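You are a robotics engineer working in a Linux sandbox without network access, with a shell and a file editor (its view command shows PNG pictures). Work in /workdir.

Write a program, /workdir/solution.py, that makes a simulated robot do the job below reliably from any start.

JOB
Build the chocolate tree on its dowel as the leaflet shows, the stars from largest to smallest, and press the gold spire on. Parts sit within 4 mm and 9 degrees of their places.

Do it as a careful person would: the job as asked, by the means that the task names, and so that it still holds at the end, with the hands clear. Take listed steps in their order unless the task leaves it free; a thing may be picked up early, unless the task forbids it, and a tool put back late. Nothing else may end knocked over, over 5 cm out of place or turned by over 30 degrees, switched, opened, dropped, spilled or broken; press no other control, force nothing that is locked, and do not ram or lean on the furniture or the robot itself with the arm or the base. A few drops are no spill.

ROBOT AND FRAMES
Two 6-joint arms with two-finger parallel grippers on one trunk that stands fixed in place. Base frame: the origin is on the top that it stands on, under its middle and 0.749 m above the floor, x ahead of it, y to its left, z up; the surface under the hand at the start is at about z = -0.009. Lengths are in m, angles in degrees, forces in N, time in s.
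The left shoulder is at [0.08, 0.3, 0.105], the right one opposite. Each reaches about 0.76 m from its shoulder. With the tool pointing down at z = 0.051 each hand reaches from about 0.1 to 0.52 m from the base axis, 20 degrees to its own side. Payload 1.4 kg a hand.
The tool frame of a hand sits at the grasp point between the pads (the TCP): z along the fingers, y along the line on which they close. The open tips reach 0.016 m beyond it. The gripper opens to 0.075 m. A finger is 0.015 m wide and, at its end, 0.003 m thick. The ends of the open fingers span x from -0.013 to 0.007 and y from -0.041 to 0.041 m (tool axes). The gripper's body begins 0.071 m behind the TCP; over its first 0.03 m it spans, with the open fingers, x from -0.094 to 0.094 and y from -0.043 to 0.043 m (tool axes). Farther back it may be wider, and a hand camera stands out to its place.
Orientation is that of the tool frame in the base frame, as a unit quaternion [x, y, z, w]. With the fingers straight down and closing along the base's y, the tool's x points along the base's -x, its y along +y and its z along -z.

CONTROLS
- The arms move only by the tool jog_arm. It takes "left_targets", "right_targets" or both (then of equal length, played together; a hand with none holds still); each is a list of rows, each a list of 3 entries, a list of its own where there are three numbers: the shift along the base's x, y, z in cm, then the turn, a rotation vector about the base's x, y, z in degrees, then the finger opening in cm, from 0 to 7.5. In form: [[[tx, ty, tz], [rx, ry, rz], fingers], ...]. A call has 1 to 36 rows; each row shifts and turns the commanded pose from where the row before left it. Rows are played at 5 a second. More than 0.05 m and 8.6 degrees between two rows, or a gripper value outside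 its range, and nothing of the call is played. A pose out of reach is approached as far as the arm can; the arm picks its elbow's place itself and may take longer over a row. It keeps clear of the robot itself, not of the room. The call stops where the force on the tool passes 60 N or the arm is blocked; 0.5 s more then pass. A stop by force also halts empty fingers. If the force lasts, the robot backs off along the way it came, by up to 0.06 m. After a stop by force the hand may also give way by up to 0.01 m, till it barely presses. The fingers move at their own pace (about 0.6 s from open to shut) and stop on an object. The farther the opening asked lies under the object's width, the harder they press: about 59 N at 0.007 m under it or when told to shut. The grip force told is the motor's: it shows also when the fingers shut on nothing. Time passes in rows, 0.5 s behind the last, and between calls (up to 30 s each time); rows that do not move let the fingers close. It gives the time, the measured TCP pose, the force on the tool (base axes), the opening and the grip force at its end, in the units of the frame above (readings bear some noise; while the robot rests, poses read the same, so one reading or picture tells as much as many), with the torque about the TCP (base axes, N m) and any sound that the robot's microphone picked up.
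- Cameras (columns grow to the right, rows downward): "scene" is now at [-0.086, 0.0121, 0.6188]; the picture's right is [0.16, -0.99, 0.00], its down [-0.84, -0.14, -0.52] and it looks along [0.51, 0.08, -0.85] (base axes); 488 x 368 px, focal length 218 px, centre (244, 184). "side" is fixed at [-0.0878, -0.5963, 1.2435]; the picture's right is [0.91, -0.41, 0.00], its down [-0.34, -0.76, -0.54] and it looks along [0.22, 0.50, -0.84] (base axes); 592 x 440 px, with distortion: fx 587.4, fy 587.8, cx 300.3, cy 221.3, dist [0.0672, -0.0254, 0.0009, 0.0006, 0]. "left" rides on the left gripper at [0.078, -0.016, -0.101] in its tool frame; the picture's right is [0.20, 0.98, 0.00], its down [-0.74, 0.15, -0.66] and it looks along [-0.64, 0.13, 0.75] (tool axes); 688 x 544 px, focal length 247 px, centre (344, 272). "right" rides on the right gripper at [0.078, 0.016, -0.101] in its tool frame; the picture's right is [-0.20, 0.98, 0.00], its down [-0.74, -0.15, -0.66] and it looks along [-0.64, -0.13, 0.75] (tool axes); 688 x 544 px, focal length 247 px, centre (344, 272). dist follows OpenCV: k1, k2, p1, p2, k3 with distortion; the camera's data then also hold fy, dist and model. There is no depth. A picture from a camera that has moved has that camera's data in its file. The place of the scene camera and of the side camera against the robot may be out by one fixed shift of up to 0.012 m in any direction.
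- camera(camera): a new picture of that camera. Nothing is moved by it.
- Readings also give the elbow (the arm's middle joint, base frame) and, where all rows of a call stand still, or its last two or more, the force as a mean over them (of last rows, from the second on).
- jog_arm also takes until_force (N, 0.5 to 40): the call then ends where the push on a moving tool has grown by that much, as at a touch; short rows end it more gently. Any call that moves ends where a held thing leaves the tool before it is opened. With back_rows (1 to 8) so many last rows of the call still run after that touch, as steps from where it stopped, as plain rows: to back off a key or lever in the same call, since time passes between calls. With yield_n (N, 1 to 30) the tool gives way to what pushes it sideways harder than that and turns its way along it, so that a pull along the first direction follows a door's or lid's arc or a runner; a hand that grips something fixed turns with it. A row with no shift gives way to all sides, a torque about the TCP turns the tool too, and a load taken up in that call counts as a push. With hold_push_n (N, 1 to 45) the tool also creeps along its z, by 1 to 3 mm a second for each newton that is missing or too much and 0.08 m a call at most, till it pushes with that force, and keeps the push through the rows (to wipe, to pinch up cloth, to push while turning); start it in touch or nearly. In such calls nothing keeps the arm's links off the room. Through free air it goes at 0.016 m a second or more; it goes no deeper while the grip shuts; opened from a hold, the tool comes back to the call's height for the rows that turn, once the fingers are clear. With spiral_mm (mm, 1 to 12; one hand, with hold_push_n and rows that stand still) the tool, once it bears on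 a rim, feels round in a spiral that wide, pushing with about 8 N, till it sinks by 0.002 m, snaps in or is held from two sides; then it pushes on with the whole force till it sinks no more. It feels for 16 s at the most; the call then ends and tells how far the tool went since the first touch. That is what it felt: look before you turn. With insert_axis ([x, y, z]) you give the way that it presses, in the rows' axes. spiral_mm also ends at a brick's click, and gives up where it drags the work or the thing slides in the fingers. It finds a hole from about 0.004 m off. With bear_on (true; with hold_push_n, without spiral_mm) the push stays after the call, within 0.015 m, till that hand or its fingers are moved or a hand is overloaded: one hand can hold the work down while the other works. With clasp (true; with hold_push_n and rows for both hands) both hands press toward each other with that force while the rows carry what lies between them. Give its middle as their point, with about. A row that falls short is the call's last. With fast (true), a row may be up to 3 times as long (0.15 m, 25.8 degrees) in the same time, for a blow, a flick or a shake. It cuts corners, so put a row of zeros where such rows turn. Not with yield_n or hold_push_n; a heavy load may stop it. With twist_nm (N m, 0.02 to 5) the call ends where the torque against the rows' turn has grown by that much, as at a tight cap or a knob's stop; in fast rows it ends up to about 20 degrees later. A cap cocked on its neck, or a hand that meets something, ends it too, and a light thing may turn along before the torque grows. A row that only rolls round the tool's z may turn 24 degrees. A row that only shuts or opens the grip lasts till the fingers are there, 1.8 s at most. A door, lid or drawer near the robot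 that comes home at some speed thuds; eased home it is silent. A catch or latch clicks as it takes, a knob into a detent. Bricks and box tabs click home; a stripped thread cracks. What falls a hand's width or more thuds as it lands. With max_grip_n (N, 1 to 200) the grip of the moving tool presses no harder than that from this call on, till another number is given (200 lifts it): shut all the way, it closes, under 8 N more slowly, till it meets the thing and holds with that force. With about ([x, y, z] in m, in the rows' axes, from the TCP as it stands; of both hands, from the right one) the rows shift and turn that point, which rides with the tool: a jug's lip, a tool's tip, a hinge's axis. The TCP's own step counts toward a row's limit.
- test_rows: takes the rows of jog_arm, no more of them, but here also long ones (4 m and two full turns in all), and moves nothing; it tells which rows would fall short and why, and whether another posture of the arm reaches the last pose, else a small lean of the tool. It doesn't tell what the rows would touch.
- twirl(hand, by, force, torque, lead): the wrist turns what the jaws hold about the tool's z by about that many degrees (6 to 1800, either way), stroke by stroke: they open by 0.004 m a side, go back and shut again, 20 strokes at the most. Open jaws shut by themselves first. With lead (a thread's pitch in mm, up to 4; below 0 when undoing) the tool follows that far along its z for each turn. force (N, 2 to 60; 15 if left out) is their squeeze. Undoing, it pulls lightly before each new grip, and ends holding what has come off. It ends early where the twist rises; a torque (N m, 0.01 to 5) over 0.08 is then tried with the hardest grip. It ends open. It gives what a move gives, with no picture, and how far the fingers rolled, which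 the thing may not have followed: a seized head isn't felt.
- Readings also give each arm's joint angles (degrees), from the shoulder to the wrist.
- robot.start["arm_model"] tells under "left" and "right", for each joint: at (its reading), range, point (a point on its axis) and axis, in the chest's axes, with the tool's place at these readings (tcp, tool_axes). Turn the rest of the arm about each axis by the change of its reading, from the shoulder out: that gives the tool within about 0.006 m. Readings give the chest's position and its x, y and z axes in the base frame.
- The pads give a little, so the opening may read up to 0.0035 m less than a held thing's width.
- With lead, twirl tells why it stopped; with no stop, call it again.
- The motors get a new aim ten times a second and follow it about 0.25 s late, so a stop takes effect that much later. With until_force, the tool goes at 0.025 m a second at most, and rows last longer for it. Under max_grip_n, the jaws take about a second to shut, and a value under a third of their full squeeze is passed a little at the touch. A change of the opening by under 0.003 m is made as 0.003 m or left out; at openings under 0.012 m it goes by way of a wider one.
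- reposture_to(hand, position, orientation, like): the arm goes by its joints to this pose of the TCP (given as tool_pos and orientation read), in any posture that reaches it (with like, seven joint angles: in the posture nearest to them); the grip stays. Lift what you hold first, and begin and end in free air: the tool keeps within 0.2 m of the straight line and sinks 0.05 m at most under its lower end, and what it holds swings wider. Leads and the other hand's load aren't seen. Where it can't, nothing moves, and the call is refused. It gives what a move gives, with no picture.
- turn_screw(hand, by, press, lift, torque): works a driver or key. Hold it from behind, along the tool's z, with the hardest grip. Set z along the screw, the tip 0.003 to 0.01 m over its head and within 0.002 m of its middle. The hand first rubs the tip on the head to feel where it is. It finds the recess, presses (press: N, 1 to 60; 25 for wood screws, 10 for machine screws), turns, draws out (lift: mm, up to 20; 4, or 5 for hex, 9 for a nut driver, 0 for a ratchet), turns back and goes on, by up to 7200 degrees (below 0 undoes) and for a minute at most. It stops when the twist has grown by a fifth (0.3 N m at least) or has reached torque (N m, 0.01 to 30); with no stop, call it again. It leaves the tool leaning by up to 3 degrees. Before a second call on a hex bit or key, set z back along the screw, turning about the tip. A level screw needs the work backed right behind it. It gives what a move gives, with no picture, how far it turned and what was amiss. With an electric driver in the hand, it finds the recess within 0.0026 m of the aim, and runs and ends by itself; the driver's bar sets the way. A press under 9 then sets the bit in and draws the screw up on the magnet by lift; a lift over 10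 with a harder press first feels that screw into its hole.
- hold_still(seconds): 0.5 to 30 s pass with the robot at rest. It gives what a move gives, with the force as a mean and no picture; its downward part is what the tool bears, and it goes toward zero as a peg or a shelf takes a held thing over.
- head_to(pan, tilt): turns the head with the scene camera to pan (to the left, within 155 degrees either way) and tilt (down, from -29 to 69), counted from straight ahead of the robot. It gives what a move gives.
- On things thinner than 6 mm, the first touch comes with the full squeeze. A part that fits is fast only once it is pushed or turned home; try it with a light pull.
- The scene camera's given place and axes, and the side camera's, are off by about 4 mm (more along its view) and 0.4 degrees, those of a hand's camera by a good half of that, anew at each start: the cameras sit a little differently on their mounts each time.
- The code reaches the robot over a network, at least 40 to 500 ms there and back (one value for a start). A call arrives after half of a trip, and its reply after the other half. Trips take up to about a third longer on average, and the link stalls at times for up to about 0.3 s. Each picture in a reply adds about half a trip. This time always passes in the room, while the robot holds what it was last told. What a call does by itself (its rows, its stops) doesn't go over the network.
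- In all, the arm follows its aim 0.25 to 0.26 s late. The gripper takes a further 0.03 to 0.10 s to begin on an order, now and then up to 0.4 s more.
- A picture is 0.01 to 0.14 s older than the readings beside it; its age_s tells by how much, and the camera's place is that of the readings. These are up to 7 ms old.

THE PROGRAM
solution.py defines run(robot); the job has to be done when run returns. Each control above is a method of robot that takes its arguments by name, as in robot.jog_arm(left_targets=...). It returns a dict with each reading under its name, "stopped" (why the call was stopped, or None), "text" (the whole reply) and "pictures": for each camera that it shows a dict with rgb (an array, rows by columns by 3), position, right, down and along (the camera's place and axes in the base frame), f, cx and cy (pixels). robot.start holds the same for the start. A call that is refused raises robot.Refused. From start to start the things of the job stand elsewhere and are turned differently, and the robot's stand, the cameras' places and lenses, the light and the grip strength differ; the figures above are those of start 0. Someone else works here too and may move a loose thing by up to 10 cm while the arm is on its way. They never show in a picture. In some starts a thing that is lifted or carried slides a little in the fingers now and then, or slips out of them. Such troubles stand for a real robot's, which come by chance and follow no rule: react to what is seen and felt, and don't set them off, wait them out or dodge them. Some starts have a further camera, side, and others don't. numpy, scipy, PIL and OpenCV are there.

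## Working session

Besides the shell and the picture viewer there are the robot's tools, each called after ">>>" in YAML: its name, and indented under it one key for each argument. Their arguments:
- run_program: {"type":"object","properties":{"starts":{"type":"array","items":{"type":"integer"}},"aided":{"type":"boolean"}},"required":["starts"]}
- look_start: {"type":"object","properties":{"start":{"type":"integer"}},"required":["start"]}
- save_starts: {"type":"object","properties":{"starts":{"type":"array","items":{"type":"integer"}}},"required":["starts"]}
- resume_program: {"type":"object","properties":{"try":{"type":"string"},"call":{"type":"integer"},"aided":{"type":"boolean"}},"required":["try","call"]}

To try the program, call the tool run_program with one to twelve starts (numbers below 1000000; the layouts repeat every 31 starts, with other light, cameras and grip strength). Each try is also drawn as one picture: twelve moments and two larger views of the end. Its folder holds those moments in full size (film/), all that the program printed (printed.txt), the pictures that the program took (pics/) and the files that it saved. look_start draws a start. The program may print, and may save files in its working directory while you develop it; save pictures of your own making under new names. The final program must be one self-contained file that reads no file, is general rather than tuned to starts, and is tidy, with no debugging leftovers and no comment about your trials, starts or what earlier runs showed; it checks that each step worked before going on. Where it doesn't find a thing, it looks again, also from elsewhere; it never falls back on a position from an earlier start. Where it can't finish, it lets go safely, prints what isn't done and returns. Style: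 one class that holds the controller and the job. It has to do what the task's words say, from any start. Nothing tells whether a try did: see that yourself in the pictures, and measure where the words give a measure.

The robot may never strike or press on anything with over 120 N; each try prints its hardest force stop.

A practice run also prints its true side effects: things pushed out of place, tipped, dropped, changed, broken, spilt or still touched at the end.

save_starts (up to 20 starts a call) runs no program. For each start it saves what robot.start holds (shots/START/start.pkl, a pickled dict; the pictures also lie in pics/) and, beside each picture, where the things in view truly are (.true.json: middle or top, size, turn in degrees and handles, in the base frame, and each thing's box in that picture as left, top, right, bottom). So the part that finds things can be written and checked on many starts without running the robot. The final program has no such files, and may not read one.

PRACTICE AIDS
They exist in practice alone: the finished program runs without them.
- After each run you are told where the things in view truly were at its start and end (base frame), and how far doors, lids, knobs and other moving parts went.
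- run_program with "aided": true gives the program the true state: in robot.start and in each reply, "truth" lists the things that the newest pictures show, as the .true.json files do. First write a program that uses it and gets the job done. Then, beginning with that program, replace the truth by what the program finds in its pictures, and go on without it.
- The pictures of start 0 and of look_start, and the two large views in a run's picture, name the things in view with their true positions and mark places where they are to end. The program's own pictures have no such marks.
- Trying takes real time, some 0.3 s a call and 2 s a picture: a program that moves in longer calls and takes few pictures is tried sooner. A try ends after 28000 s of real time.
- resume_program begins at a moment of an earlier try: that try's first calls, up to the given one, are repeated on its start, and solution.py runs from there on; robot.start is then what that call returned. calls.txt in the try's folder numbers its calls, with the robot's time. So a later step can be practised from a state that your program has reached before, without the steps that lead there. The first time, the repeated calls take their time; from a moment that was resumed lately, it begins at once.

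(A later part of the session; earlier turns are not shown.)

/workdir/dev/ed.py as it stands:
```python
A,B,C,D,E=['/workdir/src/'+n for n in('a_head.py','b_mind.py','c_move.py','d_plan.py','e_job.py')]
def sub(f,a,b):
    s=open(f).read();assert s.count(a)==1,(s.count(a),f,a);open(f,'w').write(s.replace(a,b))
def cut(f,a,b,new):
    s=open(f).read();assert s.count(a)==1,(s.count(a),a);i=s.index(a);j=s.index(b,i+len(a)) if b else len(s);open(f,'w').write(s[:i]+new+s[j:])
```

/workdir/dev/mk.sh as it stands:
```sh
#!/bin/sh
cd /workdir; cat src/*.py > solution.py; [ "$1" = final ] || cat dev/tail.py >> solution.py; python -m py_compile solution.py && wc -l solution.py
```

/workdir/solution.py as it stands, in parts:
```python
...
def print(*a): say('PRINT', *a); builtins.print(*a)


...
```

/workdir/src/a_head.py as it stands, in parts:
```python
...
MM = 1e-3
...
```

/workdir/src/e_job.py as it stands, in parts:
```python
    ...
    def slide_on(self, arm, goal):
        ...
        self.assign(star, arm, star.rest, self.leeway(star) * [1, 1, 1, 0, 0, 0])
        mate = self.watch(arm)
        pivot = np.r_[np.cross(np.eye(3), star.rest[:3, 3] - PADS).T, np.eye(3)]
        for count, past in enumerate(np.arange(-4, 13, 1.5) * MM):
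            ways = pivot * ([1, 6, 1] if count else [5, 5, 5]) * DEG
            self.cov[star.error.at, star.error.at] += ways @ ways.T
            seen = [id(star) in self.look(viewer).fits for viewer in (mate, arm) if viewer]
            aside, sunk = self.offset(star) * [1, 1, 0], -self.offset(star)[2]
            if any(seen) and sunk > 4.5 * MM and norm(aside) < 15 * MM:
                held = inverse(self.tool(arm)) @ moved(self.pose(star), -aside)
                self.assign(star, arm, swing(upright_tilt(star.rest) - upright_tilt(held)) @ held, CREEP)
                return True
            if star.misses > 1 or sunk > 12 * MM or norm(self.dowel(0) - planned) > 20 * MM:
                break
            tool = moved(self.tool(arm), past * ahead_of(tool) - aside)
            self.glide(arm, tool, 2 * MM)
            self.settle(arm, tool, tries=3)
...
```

```bash
cd /workdir/dev; for s in 301 227; do echo == $s; grep -h "slide_on" ../runs/096_start$s/dev.txt | cut -c1-130; done; grep -h -B7 "didn't go\|slipped\|star 1 isn't" ../runs/096_start301/dev.txt ../runs/096_start227/dev.txt | cut -c1-150
```

```text
== 301
  look 412 l slide_on fits 4 known 15 | star 2 MISS | foot q0.97 n59 | off [ 59.8 -70.   60.8]
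  look 422 r slide_on fits 6 known 15 | star 2 q0.75 n208 | foot q0.95 n133 | off [-11.8  14.1  -3. ]
  look 423 l slide_on fits 7 known 15 | star 2 MISS | foot q0.96 n174 | off [-11.8  14.   -2.5]
  look 428 r slide_on fits 6 known 15 | star 2 q0.77 n191 | foot q0.95 n130 | off [-3.5  4.6 -3.1]
  look 429 l slide_on fits 7 known 15 | star 2 MISS | foot q0.96 n173 | off [-3.6  5.2 -2.8]
  look 433 r slide_on fits 6 known 15 | star 2 q0.77 n188 | foot q0.92 n134 | off [-1.3  2.4 -4.1]
  look 434 l slide_on fits 7 known 15 | star 2 MISS | foot q0.96 n172 | off [-0.9  2.2 -3.8]
  look 438 r slide_on fits 6 known 15 | star 2 q0.72 n189 | foot q0.92 n132 | off [-2.2 -0.2 -5.3]
  look 439 l slide_on fits 7 known 15 | star 2 MISS | foot q0.95 n172 | off [-1.6  0.1 -5. ]
== 227
  look 237 r slide_on fits 5 known 15 | star 1 MISS | foot q0.91 n54 | off [99.5 -0.1 63. ]
  look 247 l slide_on fits 8 known 15 | star 1 q0.70 n298 | foot q0.97 n175 | off [-14.8   0.6  -2.1]
  look 248 r slide_on fits 10 known 15 | star 1 q0.78 n224 | foot q0.91 n246 | off [-15.1  -1.   -0.4]
  look 252 l slide_on fits 8 known 15 | star 1 q0.64 n276 | foot q0.98 n173 | off [-4.2 -0.7 -0. ]
  look 253 r slide_on fits 10 known 15 | star 1 q0.80 n223 | foot q0.94 n251 | off [-3.8 -0.2 -0.1]
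  look 257 l slide_on fits 8 known 15 | star 1 q0.66 n278 | foot q0.98 n172 | off [-2.6 -0.1 -0.1]
  look 258 r slide_on fits 10 known 15 | star 1 q0.77 n224 | foot q0.93 n251 | off [-2.2  0.6 -0.1]
  look 260 l slide_on fits 8 known 15 | star 1 q0.69 n273 | foot q0.98 n171 | off [-1.4 -0.2 -0.7]
  look 261 r slide_on fits 10 known 15 | star 1 q0.79 n223 | foot q0.92 n251 | off [-1.2  0.1 -0.7]
  look 263 l slide_on fits 8 known 15 | star 1 q0.71 n271 | foot q0.98 n171 | off [ 0.1 -0.1 -2.7]
  look 264 r slide_on fits 10 known 15 | star 1 q0.77 n223 | foot q0.93 n250 | off [ 0.6  0.2 -2.6]
  look 266 l slide_on fits 8 known 15 | star 1 q0.80 n269 | foot q0.93 n165 | off [  0.6  -0.8 -10.4]
  look 267 r slide_on fits 10 known 15 | star 1 q0.60 n214 | foot q0.92 n243 | off [  0.8  -0.8 -11.1]
  look 397 r slide_on fits 6 known 15 | star 2 MISS | foot q0.90 n59 | off [82.4 47.3 61.1]
  look 407 l slide_on fits 2 known 15 | star 2 MISS | foot q0.95 n73 | off [-15.9  -7.7  -0.4]
  look 408 r slide_on fits 10 known 15 | star 2 q0.79 n216 | foot q0.89 n189 | off [-16.8  -4.   -0.3]
  look 412 l slide_on fits 3 known 15 | star 2 q0.68 n187 | foot q0.95 n76 | off [-4.9 -4.6  0.4]
  look 413 r slide_on fits 10 known 15 | star 2 q0.79 n218 | foot q0.89 n190 | off [-3.3 -2.3 -0.3]
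  look 415 l slide_on fits 3 known 15 | star 2 q0.73 n272 | foot q0.94 n74 | off [-5.5 -2.5  0.5]
  look 416 r slide_on fits 10 known 15 | star 2 q0.70 n221 | foot q0.93 n189 | off [-5.3 -2.   0.7]
  look 421 l slide_on fits 3 known 15 | star 2 q0.73 n271 | foot q0.82 n77 | off [-1.  -0.1 -8.8]
  look 422 r slide_on fits 10 known 15 | star 2 q0.76 n214 | foot q0.93 n181 | off [ 0.  -0.1 -9.4]
PLAN 221 t266 ring right h75 a50 cost 0.7  [26.5 15.9]
  look 224 r confirm fits 6 known 15 | ring q0.82 n108
  look 228 r confirm fits 6 known 15 | ring q0.85 n99
  grasp 233 True 26.6 12.5
  look 238 r <genexpr> fits 6 known 15 | ring q0.68 n74 | foot q0.67 n79
  look 241 r set_on fits 6 known 15 | ring q0.83 n39 | foot q0.96 n156 | off [ 4.1  6.1 37.5]
  look 244 r <genexpr> fits 6 known 15 | ring q0.84 n39 | foot q0.97 n156
PRINT Trouble: the ring didn't go onto the dowel.
--
  look 797 r confirm fits 1 known 15 | star 5 q0.80 n199
  look 802 r confirm fits 2 known 15 | star 5 q0.73 n177
  grasp 813 True 39.2 6.7
  tight 820 38.5 15.5 15.463675618487294
  look 825 r <genexpr> fits 1 known 15 | star 5 q0.80 n109 | foot MISS
  look 828 r set_on fits 8 known 15 | star 5 q0.75 n111 | foot q0.90 n83 | off [-3.6 -1.5 19.7]
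  look 831 r <genexpr> fits 8 known 15 | star 5 q0.74 n111 | foot q0.88 n82
PRINT Trouble: the star 5 didn't go onto the dowel.
--
  look 164 r confirm fits 1 known 14 | star 1 q0.92 n354
  look 170 r confirm fits 1 known 14 | star 1 q0.89 n283
  grasp 179 True 67.6 5.1
  tight 181 66.2 7.6 9.0
  look 186 r <genexpr> fits 0 known 14 | star 1 MISS | foot MISS
   ! 188 stopped in row 14 (right hand): the held thing left the tool; the commanded pose is now the measured one []
  FORGET 188 star 1
PRINT Trouble: the star 1 slipped out of the fingers.
  look 194 l survey fits 12 known 15 | star 1 q0.75 n85
PLAN 200 t284 star 1 right h371 a35 cost 3.2  [53.9  4. ]
  look 203 r confirm fits 1 known 15 | star 1 MISS
  FORGET 206 star 1
  look 206 r inspect fits 2 known 14
PRINT Trouble: the star 1 isn't where it was.
```

```bash
cd /workdir/dev; python - <<'EOF'
from ed import *
sub(E,'sunk > 4.5 * MM','sunk > 6 * MM')
EOF
cp -r ../src src_096; sed -n 76,440p ../src/a_head.py
```

```text
def to_pose(step):
    return frame(step[..., :3], turn(step[..., 3:]))


def to_step(pose):
    return np.concatenate([pose[..., :3, 3], turn_vector(pose[..., :3, :3])], -1)


def inverse(pose):
    return np.linalg.inv(pose)


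def apply(pose, points):
    return points @ np.swapaxes(pose[..., :3, :3], -1, -2) + pose[..., None, :3, 3]


def moved(pose, by):
    return frame(pose[..., :3, 3] + by, pose[..., :3, :3])


def bearing(heading):
    return vec(np.cos(heading), np.sin(heading), 0)


def heading_of(v):
    return np.arctan2(v[..., 1], v[..., 0])


def wrap(angle, period=2 * np.pi):
    return (angle + period / 2) % period - period / 2


def attitude(heading, tilt):
    """Tool axes with a level grip line; tilt 0 points down, 90 degrees along the heading."""
    ahead, tilt = bearing(heading), np.asarray(tilt, float)[..., None]
    z = np.sin(tilt) * ahead - np.cos(tilt) * UP
    x = -np.cos(tilt) * ahead - np.sin(tilt) * UP
    return np.stack([x, np.cross(z, x), z], -1)


# ---------------------------------------------------------------- arm kinematics

def arm_base(side):
    return np.array([0.06, 0.3 * side, 0.105])


def arm_chain(side, q):
    """Points on the six joint axes, the axes and the tool pose; side is 1 on the left."""
    out = bearing(-side * q[..., 0])
    across = np.cross(UP, out)

    def link(pitch):
        return np.sin(pitch)[..., None] * out + np.cos(pitch)[..., None] * UP

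    pitch = q[..., 1:4].sum(-1)
    sway, roll = side * (q[..., 4:5] - np.pi / 2), -side * q[..., 5:6]
    shoulder = arm_base(side) + 0.02 * out
    elbow = shoulder + UPPER_ARM * link(q[..., 1])
    forearm = elbow + FOREARM * link(q[..., 1] + q[..., 2] - ELBOW_BEND)
    wrist = forearm + WRIST_LINK * link(pitch)
    z = np.cos(sway) * link(pitch) + np.sin(sway) * across
    hinge = link(pitch + np.pi / 2)
    x = np.cos(roll) * hinge + np.sin(roll) * np.cross(z, hinge)
    axes = np.stack([x, np.cross(z, x), z], -1)
    points = np.stack([shoulder - 0.02 * out, shoulder, elbow, forearm, wrist, wrist], -2)
    spins = np.stack([0 * out - side * UP, across, across, across, side * hinge, -side * z], -2)
    return points, spins, frame(wrist + axes @ WRIST_TO_TCP, axes)


def arm_joints(side, tool):
    """Joint angles for tool poses; a pose too far away gives a straight elbow, out of range."""
    wrist = tool[..., :3, 3] - tool[..., :3, :3] @ WRIST_TO_TCP - arm_base(side)
    heading = heading_of(wrist)
    out, x, z = bearing(heading), tool[..., :3, 0], tool[..., :3, 2]
    pitch = np.arctan2((z * out).sum(-1), z[..., 2]) % (2 * np.pi)
    r = norm(wrist[..., :2]) - 0.02 - WRIST_LINK * np.sin(pitch)
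    h = wrist[..., 2] - WRIST_LINK * np.cos(pitch)
    cosine = (r * r + h * h - UPPER_ARM ** 2 - FOREARM ** 2) / (2 * UPPER_ARM * FOREARM)
    bend = np.arccos(np.clip(cosine, -1, 1))
    lift = np.arctan2(r, h) - np.arctan2(FOREARM * np.sin(bend), UPPER_ARM + FOREARM * np.cos(bend))
    sway = np.arcsin(np.clip((z * np.cross(UP, out)).sum(-1), -1, 1))
    hinge = np.cos(pitch)[..., None] * out - np.sin(pitch)[..., None] * UP
    roll = np.arctan2((x * np.cross(z, hinge)).sum(-1), (x * hinge).sum(-1))
    return np.stack([-side * heading, lift, bend + ELBOW_BEND, pitch - lift - bend - ELBOW_BEND,
                     np.pi / 2 + side * sway, -side * roll], -1)


def joint_room(q):
    """How far joint angles are from the ends of their ranges and from a stretched elbow."""
    return np.minimum(np.minimum(q - JOINT_LOW, JOINT_HIGH - q).min(-1),
                      (q[..., 2] - ELBOW_BEND - 12 * DEG) / 2)


def joint_distance(a, b):
    """About how far the hand moves from one set of joint angles to another."""
    return norm((a - b) * [0.4, 0.4, 0.3, 0.22, 0.16, 0.1])


def press_lead(side, q):
    """How far the joints' aims must lead their angles for a finger's flat to push down with 1 N."""
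    points, spins, tool = arm_chain(side, q)
    return (np.cross(apply(tool, FLAT[None]) - points, -UP) * spins).sum(-1) / STIFFNESS


def base_distance(places):
    return np.min([norm((places - arm_base(side))[..., :2]) for side in (1, -1)], 0)


def prospect(places):
    """From 0 to 1: how well places on the table lie in the arms' reach, and so may hold a part."""
    margins = np.array([0.76 - base_distance(places), 0.7 - abs(places[..., 1]), 3 * places[..., 0] + 0.12])
    return np.clip(margins / 0.17, 0, 1).prod(0)


def weight_torques(side, q):
    points, spins, tool = arm_chain(side, q)
    middles = (points[..., 1:5, :] + points[..., 2:, :]) / 2
    hand = apply(tool, np.array([[-0.035, 0.0, -0.085]]))
    masses = np.concatenate([middles[..., :1, :], middles, hand], -2)
    weights = 9.81 * np.triu(np.tile([0, 1.2, 1.2, 0.4, 0.35, 0.8], (6, 1)))
    levers = weights @ masses - weights.sum(1)[:, None] * points
    return (np.cross(levers, -UP) * spins).sum(-1)


# ---------------------------------------------------------------- shapes

def convex(points):
    points = np.reshape(points, (-1, 3))
    planes = np.unique(ConvexHull(points).equations.round(6), axis=0)
    centre = (points.min(0) + points.max(0)) / 2
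    return Record(planes=planes, centre=centre, radius=norm(points - centre).max())


def box(xs, ys, zs):
    return convex(np.array([(x, y, z) for x in xs for y in ys for z in zs]) * MM)


def solid(edges, pieces, flanks=None, shine=0.0):
    """A shape; shine is the share of its outline that reflections are expected to spoil."""
    edges = np.vstack(edges)
    return Record(edges=edges, pieces=pieces, flanks=flanks, shine=shine,
                  radius=norm(edges[:, :2]).max(), height=edges[:, 2].max())


def edge_line(a, b, face, other, spacing, sharp=True):
    """Samples of a straight edge: place, run, the normals of its two faces, and sharpness."""
    count = max(1, round(norm(b - a) / spacing))
    places = a + np.outer((np.arange(count) + 0.5) / count, b - a)
    return np.c_[places, np.tile(np.r_[(b - a) / count, face, other, sharp], (count, 1))]


def lathe(profile, cuts, shine=0.0, spacing=0.7 * MM):
    """A turned shape from (radius, height) corners in mm; cuts part it into convex pieces."""
    profile = np.array(profile, float) * MM
    runs = np.diff(profile, axis=0)
    normals = runs[:, ::-1] * [1, -1] / norm(runs)[:, None]
    edges = []
    for (r, z), a, b in zip(profile[1:], normals, normals[1:]):
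        count = int(np.clip(2 * np.pi * r / spacing, 8, 240))
        out = bearing(np.arange(count) * 2 * np.pi / count)
        edges.append(np.c_[r * out + z * UP, np.cross(UP, out) * 2 * np.pi * r / count,
                           a[0] * out + a[1] * UP, b[0] * out + b[1] * UP,
                           np.full(count, a @ b < 0.6)])
    flanks = [edge_line(vec(a[0], 0, a[1]), vec(b[0], 0, b[1]), vec(n[0], 0, n[1]), UP, spacing)
              for a, b, n in zip(profile, profile[1:], normals) if n[0] > 0.1]
    around = bearing(np.arange(16) * np.pi / 8)
    pieces = [convex([r * around + z * UP for r, z in profile[a:b + 1]]) for a, b in cuts]
    return solid(edges, pieces, np.vstack(flanks), shine)


def bead(radius, height):
    return lathe([(4.5, 1), (4.5, 0), (radius, 0), (radius, height), (4.5, height), (4.5, height - 1)],
                 [(2, 3)])


def star(tip, notch):
    point = np.array([[tip, -2.3, 0], [tip, 2.3, 0], [notch * 0.866, notch * 0.5, 0]]) * MM
    corners = np.vstack([point @ turn(UP * k * np.pi / 3).T for k in range(6)])
    nexts = np.roll(corners, -1, 0)
    faces = np.cross(nexts - corners, UP) / norm(nexts - corners)[:, None]
    top = 12 * MM * UP
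    edges = [bead(14, 12).edges]
    edges[0] = edges[0][norm(edges[0][:, :2]) < 5 * MM]
    for lift, flat in ((0 * top, -UP), (top, UP)):
        edges += [edge_line(a + lift, b + lift, n, flat, MM) for a, b, n in zip(corners, nexts, faces)]
    edges += [edge_line(a, a + top, n, m, MM, False)
              for a, n, m in zip(corners, faces, np.roll(faces, 1, 0))]
    bars = [corners[(np.array([-1, 0, 1, 2, 8, 9, 10, 11]) + 3 * k) % 18] for k in range(3)]
    return solid(edges, [convex([bar, bar + top]) for bar in bars])


def squashed(shape, directions, share):
    """A flat shape that has lost a share of its width in one or two directions."""
    scale = np.eye(3) - share * directions.T @ directions
    pieces = [Record(planes=np.c_[p.planes[:, :3] @ inverse(scale), p.planes[:, 3]], centre=p.centre, radius=p.radius)
              for p in shape.pieces]
    return solid([np.c_[shape.edges[:, :3] @ scale, shape.edges[:, 3:6] @ scale, shape.edges[:, 6:]]], pieces)


def leaflet(lean=27 * DEG):
    """A leaning A3 card with its boldest print; it looks along -y from the middle of its lower edge."""
    rise, face = vec(0, np.sin(lean), np.cos(lean)), vec(0, -np.cos(lean), np.sin(lean))
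    strokes = [[(-210, 297), (210, 297), (210, 0), (-210, 0), (-210, 297)],
               [(-20, 14), (2, 80), (24, 14), (-20, 14)], [(-190, 184), (200, 184)], [(-190, 97), (60, 97)],
               (136, 46) + 34 * bearing(np.linspace(0, 2 * np.pi, 17))[:, :2]]
    strokes = [np.array([vec(u, 0, 0) + h * rise for u, h in stroke]) * MM for stroke in strokes]
    edges = [edge_line(a, b, face, face, 4 * MM) for line in strokes for a, b in zip(line, line[1:])]
    body = convex(np.r_[strokes[0], vec([-0.21, 0.21], 0.195, 0)])
    return solid(edges, [body])


@lru_cache(64)
def gripper(gap_mm):
    """The fingers' outline as the hand camera sees it, the hand's solids, and balls that fill it."""
    rim = np.array([(6.3, 19.3, -40.7), (6.2, 7.6, -12.5), (6.3, 2.7, 14.8), (5.8, 0.1, 14.2),
                    (-4.4, 0, 14.4), (-17.3, 0.1, 0.3), (-53.3, 2.6, -39.2)])
    sections = [(14.8, -4.5, 2.7), (-12.5, -29, 7.6), (-41, -55, 19.5), (-71, -90, 26)]
    finger = ([(x, 1.2, 13, 2.5) for x in (-3, 4)] + [(x, 2, 6, 3) for x in (-9, -3, 3.5)]
              + [(x, 3, -3, 4.5) for x in (-16, -7, 2)] + [(x, 4, -14, 6.5) for x in (-24, -12, 0)]
              + [(x, 6, -27, 9) for x in (-34, -18, -2)] + [(x, 9, -42, 12) for x in (-46, -25, -4)]
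              + [(x, 11, -58, 14) for x in (-60, -32, -6)])
    balls = [(x, y, -86, 19) for x in (-78, -44, -10) for y in (-32, 0, 32)]
    balls += [(-44, 0, -115, 34), (-44, 0, -145, 36), (5, 0, -115, 22), (45, 0, -115, 22)]
    balls += [(x, y, z, 13) for x, z in ((83, -106), (91, -115)) for y in (-26, -9, 9, 26)]
    pieces = [box((-94, 8), (-50, 50), (-105, -66)), box((-76, -12), (-32, 32), (-200, -100))]
    edges, facing = [], vec(0.6, 0, -0.8)
    for side in (1, -1):
        def place(points):
            return (np.array(points, float) + [0, gap_mm / 2, 0]) * [1, side, 1] * MM

        edges += [edge_line(a, b, facing, facing, MM) for a, b in zip(place(rim), place(rim)[1:])]
        rings = [place([(x, y, z) for x in (back, 6.3) for y in (0, thick)]) for z, back, thick in sections]
        pieces += [convex(pair) for pair in zip(rings, rings[1:])]
        balls += [(x, side * (y + gap_mm / 2), z, r) for x, y, z, r in finger]
    return Record(edges=edges, pieces=pieces, balls=np.array(balls) * MM)


SHAPES = {name: star(*radii) for name, radii in STARS.items()}
SHAPES["trunk"] = bead(18.8, 26)
SHAPES["ring"] = bead(14, 14)
SHAPES["leaflet"] = leaflet()
SHAPES["foot"] = lathe([(1, 0), (75, 0), (75, 21), (72, 24), (4, 24), (4, 203), (2.5, 206), (0.1, 206)],
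                       [(1, 3), (4, 6)])
SHAPES["spire"] = lathe([(5.2, 1), (5.2, 0), (11.9, 0), (11.9, 18.8), (9, 21), (9, 24), (11, 26.4), (12.3, 29.2),
                         (13, 32.2), (12.8, 35.3), (12, 38.3), (10.5, 41), (8.4, 43.2), (5.8, 44.9), (1.4, 68),
                         (0.1, 68)], [(2, 4), (5, 13), (13, 14)], shine=0.15)


def shape_edges(shape, eye):
    """The edges of a shape that face an eye: places, runs, and the outward side of silhouettes."""
    place, run, a, b = (shape.edges[:, i:i + 3] for i in (0, 3, 6, 9))
    front_a, front_b = (((eye - place) * n).sum(1) > 0 for n in (a, b))
    rim = front_a != front_b
    keep = rim | (front_a & (shape.edges[:, 12] > 0))
    found = [np.c_[place, run, (a + b) * rim[:, None]][keep]]
    if shape.flanks is not None:
        r, z, dr, dz, nr, nz = shape.flanks[:, [0, 2, 3, 5, 6, 8]].T[..., None]
        cosine = ((r - nz / nr * (eye[2] - z)) / max(norm(eye[:2]), MM))[:, 0]
        for side in (1, -1):
            out = bearing(heading_of(eye) + side * np.arccos(np.clip(cosine, -1, 1)))
            found.append(np.c_[r * out + z * UP, dr * out + dz * UP, nr * out + nz * UP][abs(cosine) < 1])
    found = np.vstack(found)
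    return found[:, :3], found[:, 3:6], found[:, 6:]


def passes_within(points, eye, centres, radii):
    """For each point and ball, whether the ray from the point to the eye meets the ball."""
    rays, centres = points - eye, centres - eye
    along, length = rays @ centres.T, (rays * rays).sum(1)[:, None]
    t = np.clip(along / length, 0, 1)
    return (centres * centres).sum(1) - 2 * t * along + t * t * length < radii ** 2


def screened(pieces, points, eye, grow):
    """Whether convex pieces, grown by a margin, stand between points and the eye."""
    near = passes_within(points, eye, np.array([p.centre for p in pieces]),
                         np.array([p.radius + 2 * grow for p in pieces]))
    hit = np.zeros(len(points), bool)
    for k in np.flatnonzero(near.any(0)):
        normals, offsets = pieces[k].planes[:, :3], pieces[k].planes[:, 3] - grow
        a, b = points[near[:, k]] @ normals.T + offsets, normals @ eye + offsets
        t = a / (a - b + 1e-12)
        enter = np.where(a > 0, np.where(b > 0, 2, t), 0).max(1)
        hit[near[:, k]] |= enter < np.where(b > 0, t, 1).min(1)
    return hit


# ---------------------------------------------------------------- pictures

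def picture_pose(picture):
    axes = np.c_[picture["right"], picture["down"], picture["along"]]
    return frame(picture["position"], Rotation.from_matrix(axes).as_matrix())


def pixels(view, points):
    return points[..., :2] / np.maximum(points[..., 2:], MM) * view.focal + view.centre


def in_picture(view, uv, border=3):
    return ((uv > border) & (uv < view.size - 1 - border)).all(-1)


def sample(image, uv):
    uv = np.asarray(uv, np.float32)
    return cv2.remap(image, uv[..., 0], uv[..., 1], cv2.INTER_LINEAR)


def edge_field(image, full):
    """The doubled direction of the colour gradient, of unit length from a contrast of full on."""
    gx, gy = cv2.Sobel(image, -1, 1, 0, scale=0.125), cv2.Sobel(image, -1, 0, 1, scale=0.125)
    xx, xy, yy = (gx * gx).sum(2), (gx * gy).sum(2), (gy * gy).sum(2)
    power = xx + yy + 1e-6
    return np.dstack([xx - yy, 2 * xy]) * (np.minimum(np.sqrt(power) / full, 1) / power)[..., None]


def agreement(field, uv, normals):
    """From -1 to 1: how well the picture's edges at uv run across the normals."""
    doubled = np.c_[normals[:, 0] ** 2 - normals[:, 1] ** 2, 2 * normals[:, 0] * normals[:, 1]]
    return (sample(field, uv) * doubled).sum(-1)


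def nearest_edges(view, uv, normals, reach):
    """Along each normal, the way to the best edge, its contrast, and +1 if it gets brighter."""
    ts = np.arange(-reach - 1, reach + 1.01, 0.5)
    line = uv[:, None] + normals[:, None] * ts[:, None]
    beside = (normals[:, ::-1] * [1, -1])[:, None]
    colours = sum(sample(view.image, line + k * beside) for k in (-0.8, 0, 0.8)) / 3
    change = colours[:, 2:] - colours[:, :-2]
    slope, ts = norm(change), ts[1:-1]
    peak = (slope[:, 1:-1] >= slope[:, 2:]) & (slope[:, 1:-1] > slope[:, :-2])
    merit = peak * np.sqrt(slope[:, 1:-1]) * np.exp(-0.8 * (ts[1:-1] / reach) ** 2)
    i, j = np.arange(len(uv)), merit.argmax(1) + 1
    a, b, c = slope[i, j - 1], slope[i, j], slope[i, j + 1]
    way = ts[j] + 0.25 * np.clip((a - c) / np.minimum(a - 2 * b + c, -1e-6), -2, 2)
    return way, b * (merit.max(1) > 0), np.tanh(change[i, j].sum(-1) / 60)


def trace(view, shape, pose, hidden=None, spacing=2.5):
    """The visible outline of a shape posed in the camera's frame, a sample every few pixels."""
    eye = inverse(pose)[:3, 3]
    place, run, outward = shape_edges(shape, eye)
    seen = apply(pose, place)
    uv = pixels(view, seen)
    along = pixels(view, apply(pose, place + run)) - uv
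    length = norm(along) * (in_picture(view, uv) & (seen[:, 2] > 0.02))
    spacing = max(spacing, length.sum() * spacing / 1000)
    keep = np.flatnonzero(np.diff(np.floor(np.cumsum(length) / spacing), prepend=0) > 0)
    if shape.pieces:
        keep = keep[~screened(shape.pieces, place[keep], eye, -0.25 * MM)]
    total = len(keep)
    if hidden and total:
        keep = keep[~hidden(seen[keep])]
    place, seen = place[keep], seen[keep]
    normals = along[keep, ::-1] * [1, -1] / length[keep, None]
    pull = np.c_[normals, -(normals * seen[:, :2]).sum(1) / seen[:, 2]] * view.focal / seen[:, 2:]
    pull = pull @ pose[:3, :3]
    outward = np.sign((pull * outward[keep]).sum(1))
    weight = np.where(outward == 0, 0.4, np.where(place[:, 2] < 1e-6, 0.6, 1.0))
    return Record(place=place, uv=uv[keep], normals=normals, outward=outward, weight=weight,
                  slopes=np.c_[pull, np.cross(place, pull)], shown=len(keep) / max(total, 1))


def sweep(view, outline, pose, spread, rng, most=8000):
```

```bash
cd /workdir; sh dev/mk.sh final; awk 'length>120' solution.py; python -m pyflakes solution.py 2>&1 | head; grep -n -i "open(\|pickle\|truth\|debug\|start [0-9]\|trial\|earlier\|TODO" solution.py | cut -c1-140; python - <<'EOF'
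import ast,re
s=open('/workdir/solution.py').read();t=ast.parse(s)
names=[n.name for n in ast.walk(t) if isinstance(n,(ast.FunctionDef,ast.ClassDef))]+[x.id for n in t.body if isinstance(n,ast.Assign) for x in ast.walk(n.targets[0]) if isinstance(x,ast.Name)]
print('unused',[n for n in set(names) if len(re.findall(r'\b'+n+r'\b',s))<2]);print([n.name for n in ast.walk(t) if isinstance(n,ast.ClassDef)])
EOF
sed -n '/def put_down/,/def roomy/p;/def slide_on/,/def entered/p' solution.py
```

```text
2167 solution.py
python3.13: No module named pyflakes
1036:        shapes, trials = {part.name: part.shape for part in self.parts}, []
1045:                    trials.append((score.max(), name, moved(rest, shifts[score.argmax()])))
1047:        for score, name, rest in sorted(trials, key=lambda trial: -trial[0])[:6]:
1271:        trials = (self.rows(arm, np.linspace(arm.aim, q, 5)[1:]) for q in self.solve(arm, tools))
1272:        replies = (self.robot.test_rows(**{arm.name + "_targets": rows}) for rows in trials)
1332:        trial = self.rows(arm, aims[::-(len(aims) // 36 + 1)][::-1])
1333:        if "fall short" in self.robot.test_rows(**{arm.name + "_targets": trial})["text"]:
unused ['__init__']
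['ChocolateTree']
    def put_down(self, arm, spots=()):
        """Lays the held part on the table, on one of some spots or else on the best that is free."""
        part, known, options = arm.load, {}, []

        def goal(lift):
            return resting_pose(part.name, self.hold(part), spot + (self.level() + lift) * UP, heading)

        for spot in list(spots) + list(self.free_spots(part)[:60]):
            cost, heading = self.relay(arm, part, self.hold(part), spot, known)
            options.append((cost if cost < np.inf and self.admitted(arm, goal(0)[None]) else np.inf, heading, spot))
            cost, heading, spot = min(options, key=lambda option: option[0])
            if cost < (20 if len(options) > 8 or len(options) == len(spots) else 0):
                break
        if cost == np.inf:
            raise RuntimeError(f"no spot is free for the {part.name}")
        descent = [goal(HOVER + 20 * MM * (not self.well_held(part)))]
        if self.hangs(part):
            descent = levelling_arc(goal(0), 1.7 * part.shape.radius)[:-1]
        tree_known = not self.foot.misses
        self.travel(arm, descent[0])
        self.loosen(part, CREEP)
        self.look(arm)
        if tree_known and self.foot.misses or not self.roomy(arm, goal(0)):
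            raise RuntimeError(f"the spot for the {part.name} isn't free")
        for tool in descent[1:]:
            self.glide(arm, tool)
        self.lay(arm, goal(0.3 * MM))

    def roomy(self, arm, tool):
    def slide_on(self, arm, goal):
        """Lays a hanging star level on the dowel's tip and slides its hole over that; tells whether it is on."""
        star, planned = arm.load, self.dowel(0)
        # Borne beyond its hole, the star pushes the tree least.
        descent = levelling_arc(goal(DOWEL_TOP), 0.866 * star.shape.radius, beyond=16 * MM)
        self.park(self.other(arm))
        self.travel(arm, descent[0])
        self.confirm_tree(planned, arm)
        if self.well_held(star):
            return self.set_on(arm, goal)
        for tool in moved(descent[1:], self.dowel(0) - planned):
            self.glide(arm, tool, 8 * MM)
        self.assign(star, arm, star.rest, self.leeway(star) * [1, 1, 1, 0, 0, 0])
        mate = self.watch(arm)
        pivot = np.r_[np.cross(np.eye(3), star.rest[:3, 3] - PADS).T, np.eye(3)]
        for count, past in enumerate(np.arange(-4, 13, 1.5) * MM):
            ways = pivot * ([1, 6, 1] if count else [5, 5, 5]) * DEG
            self.cov[star.error.at, star.error.at] += ways @ ways.T
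            seen = [id(star) in self.look(viewer).fits for viewer in (mate, arm) if viewer]
            aside, sunk = self.offset(star) * [1, 1, 0], -self.offset(star)[2]
            if any(seen) and sunk > 6 * MM and norm(aside) < 15 * MM:
                held = inverse(self.tool(arm)) @ moved(self.pose(star), -aside)
                self.assign(star, arm, swing(upright_tilt(star.rest) - upright_tilt(held)) @ held, CREEP)
                return True
            if star.misses > 1 or sunk > 12 * MM or norm(self.dowel(0) - planned) > 20 * MM:
                break
            tool = moved(self.tool(arm), past * ahead_of(tool) - aside)
            self.glide(arm, tool, 2 * MM)
            self.settle(arm, tool, tries=3)
        return False

    def entered(self, part, *viewers):
```

```bash
cd /workdir; wc -l solution.py; md5sum solution.py; cp solution.py /tmp/sol_before.py; sh dev/mk.sh final; md5sum solution.py; python3 -c "import ast;ast.parse(open('solution.py').read())"; grep -n "open(\|pickle\|truth" solution.py | head
```

```text
2167 solution.py
eaf58ca613fd6c1c22fc26a32d21443c  solution.py
2167 solution.py
eaf58ca613fd6c1c22fc26a32d21443c  solution.py
```

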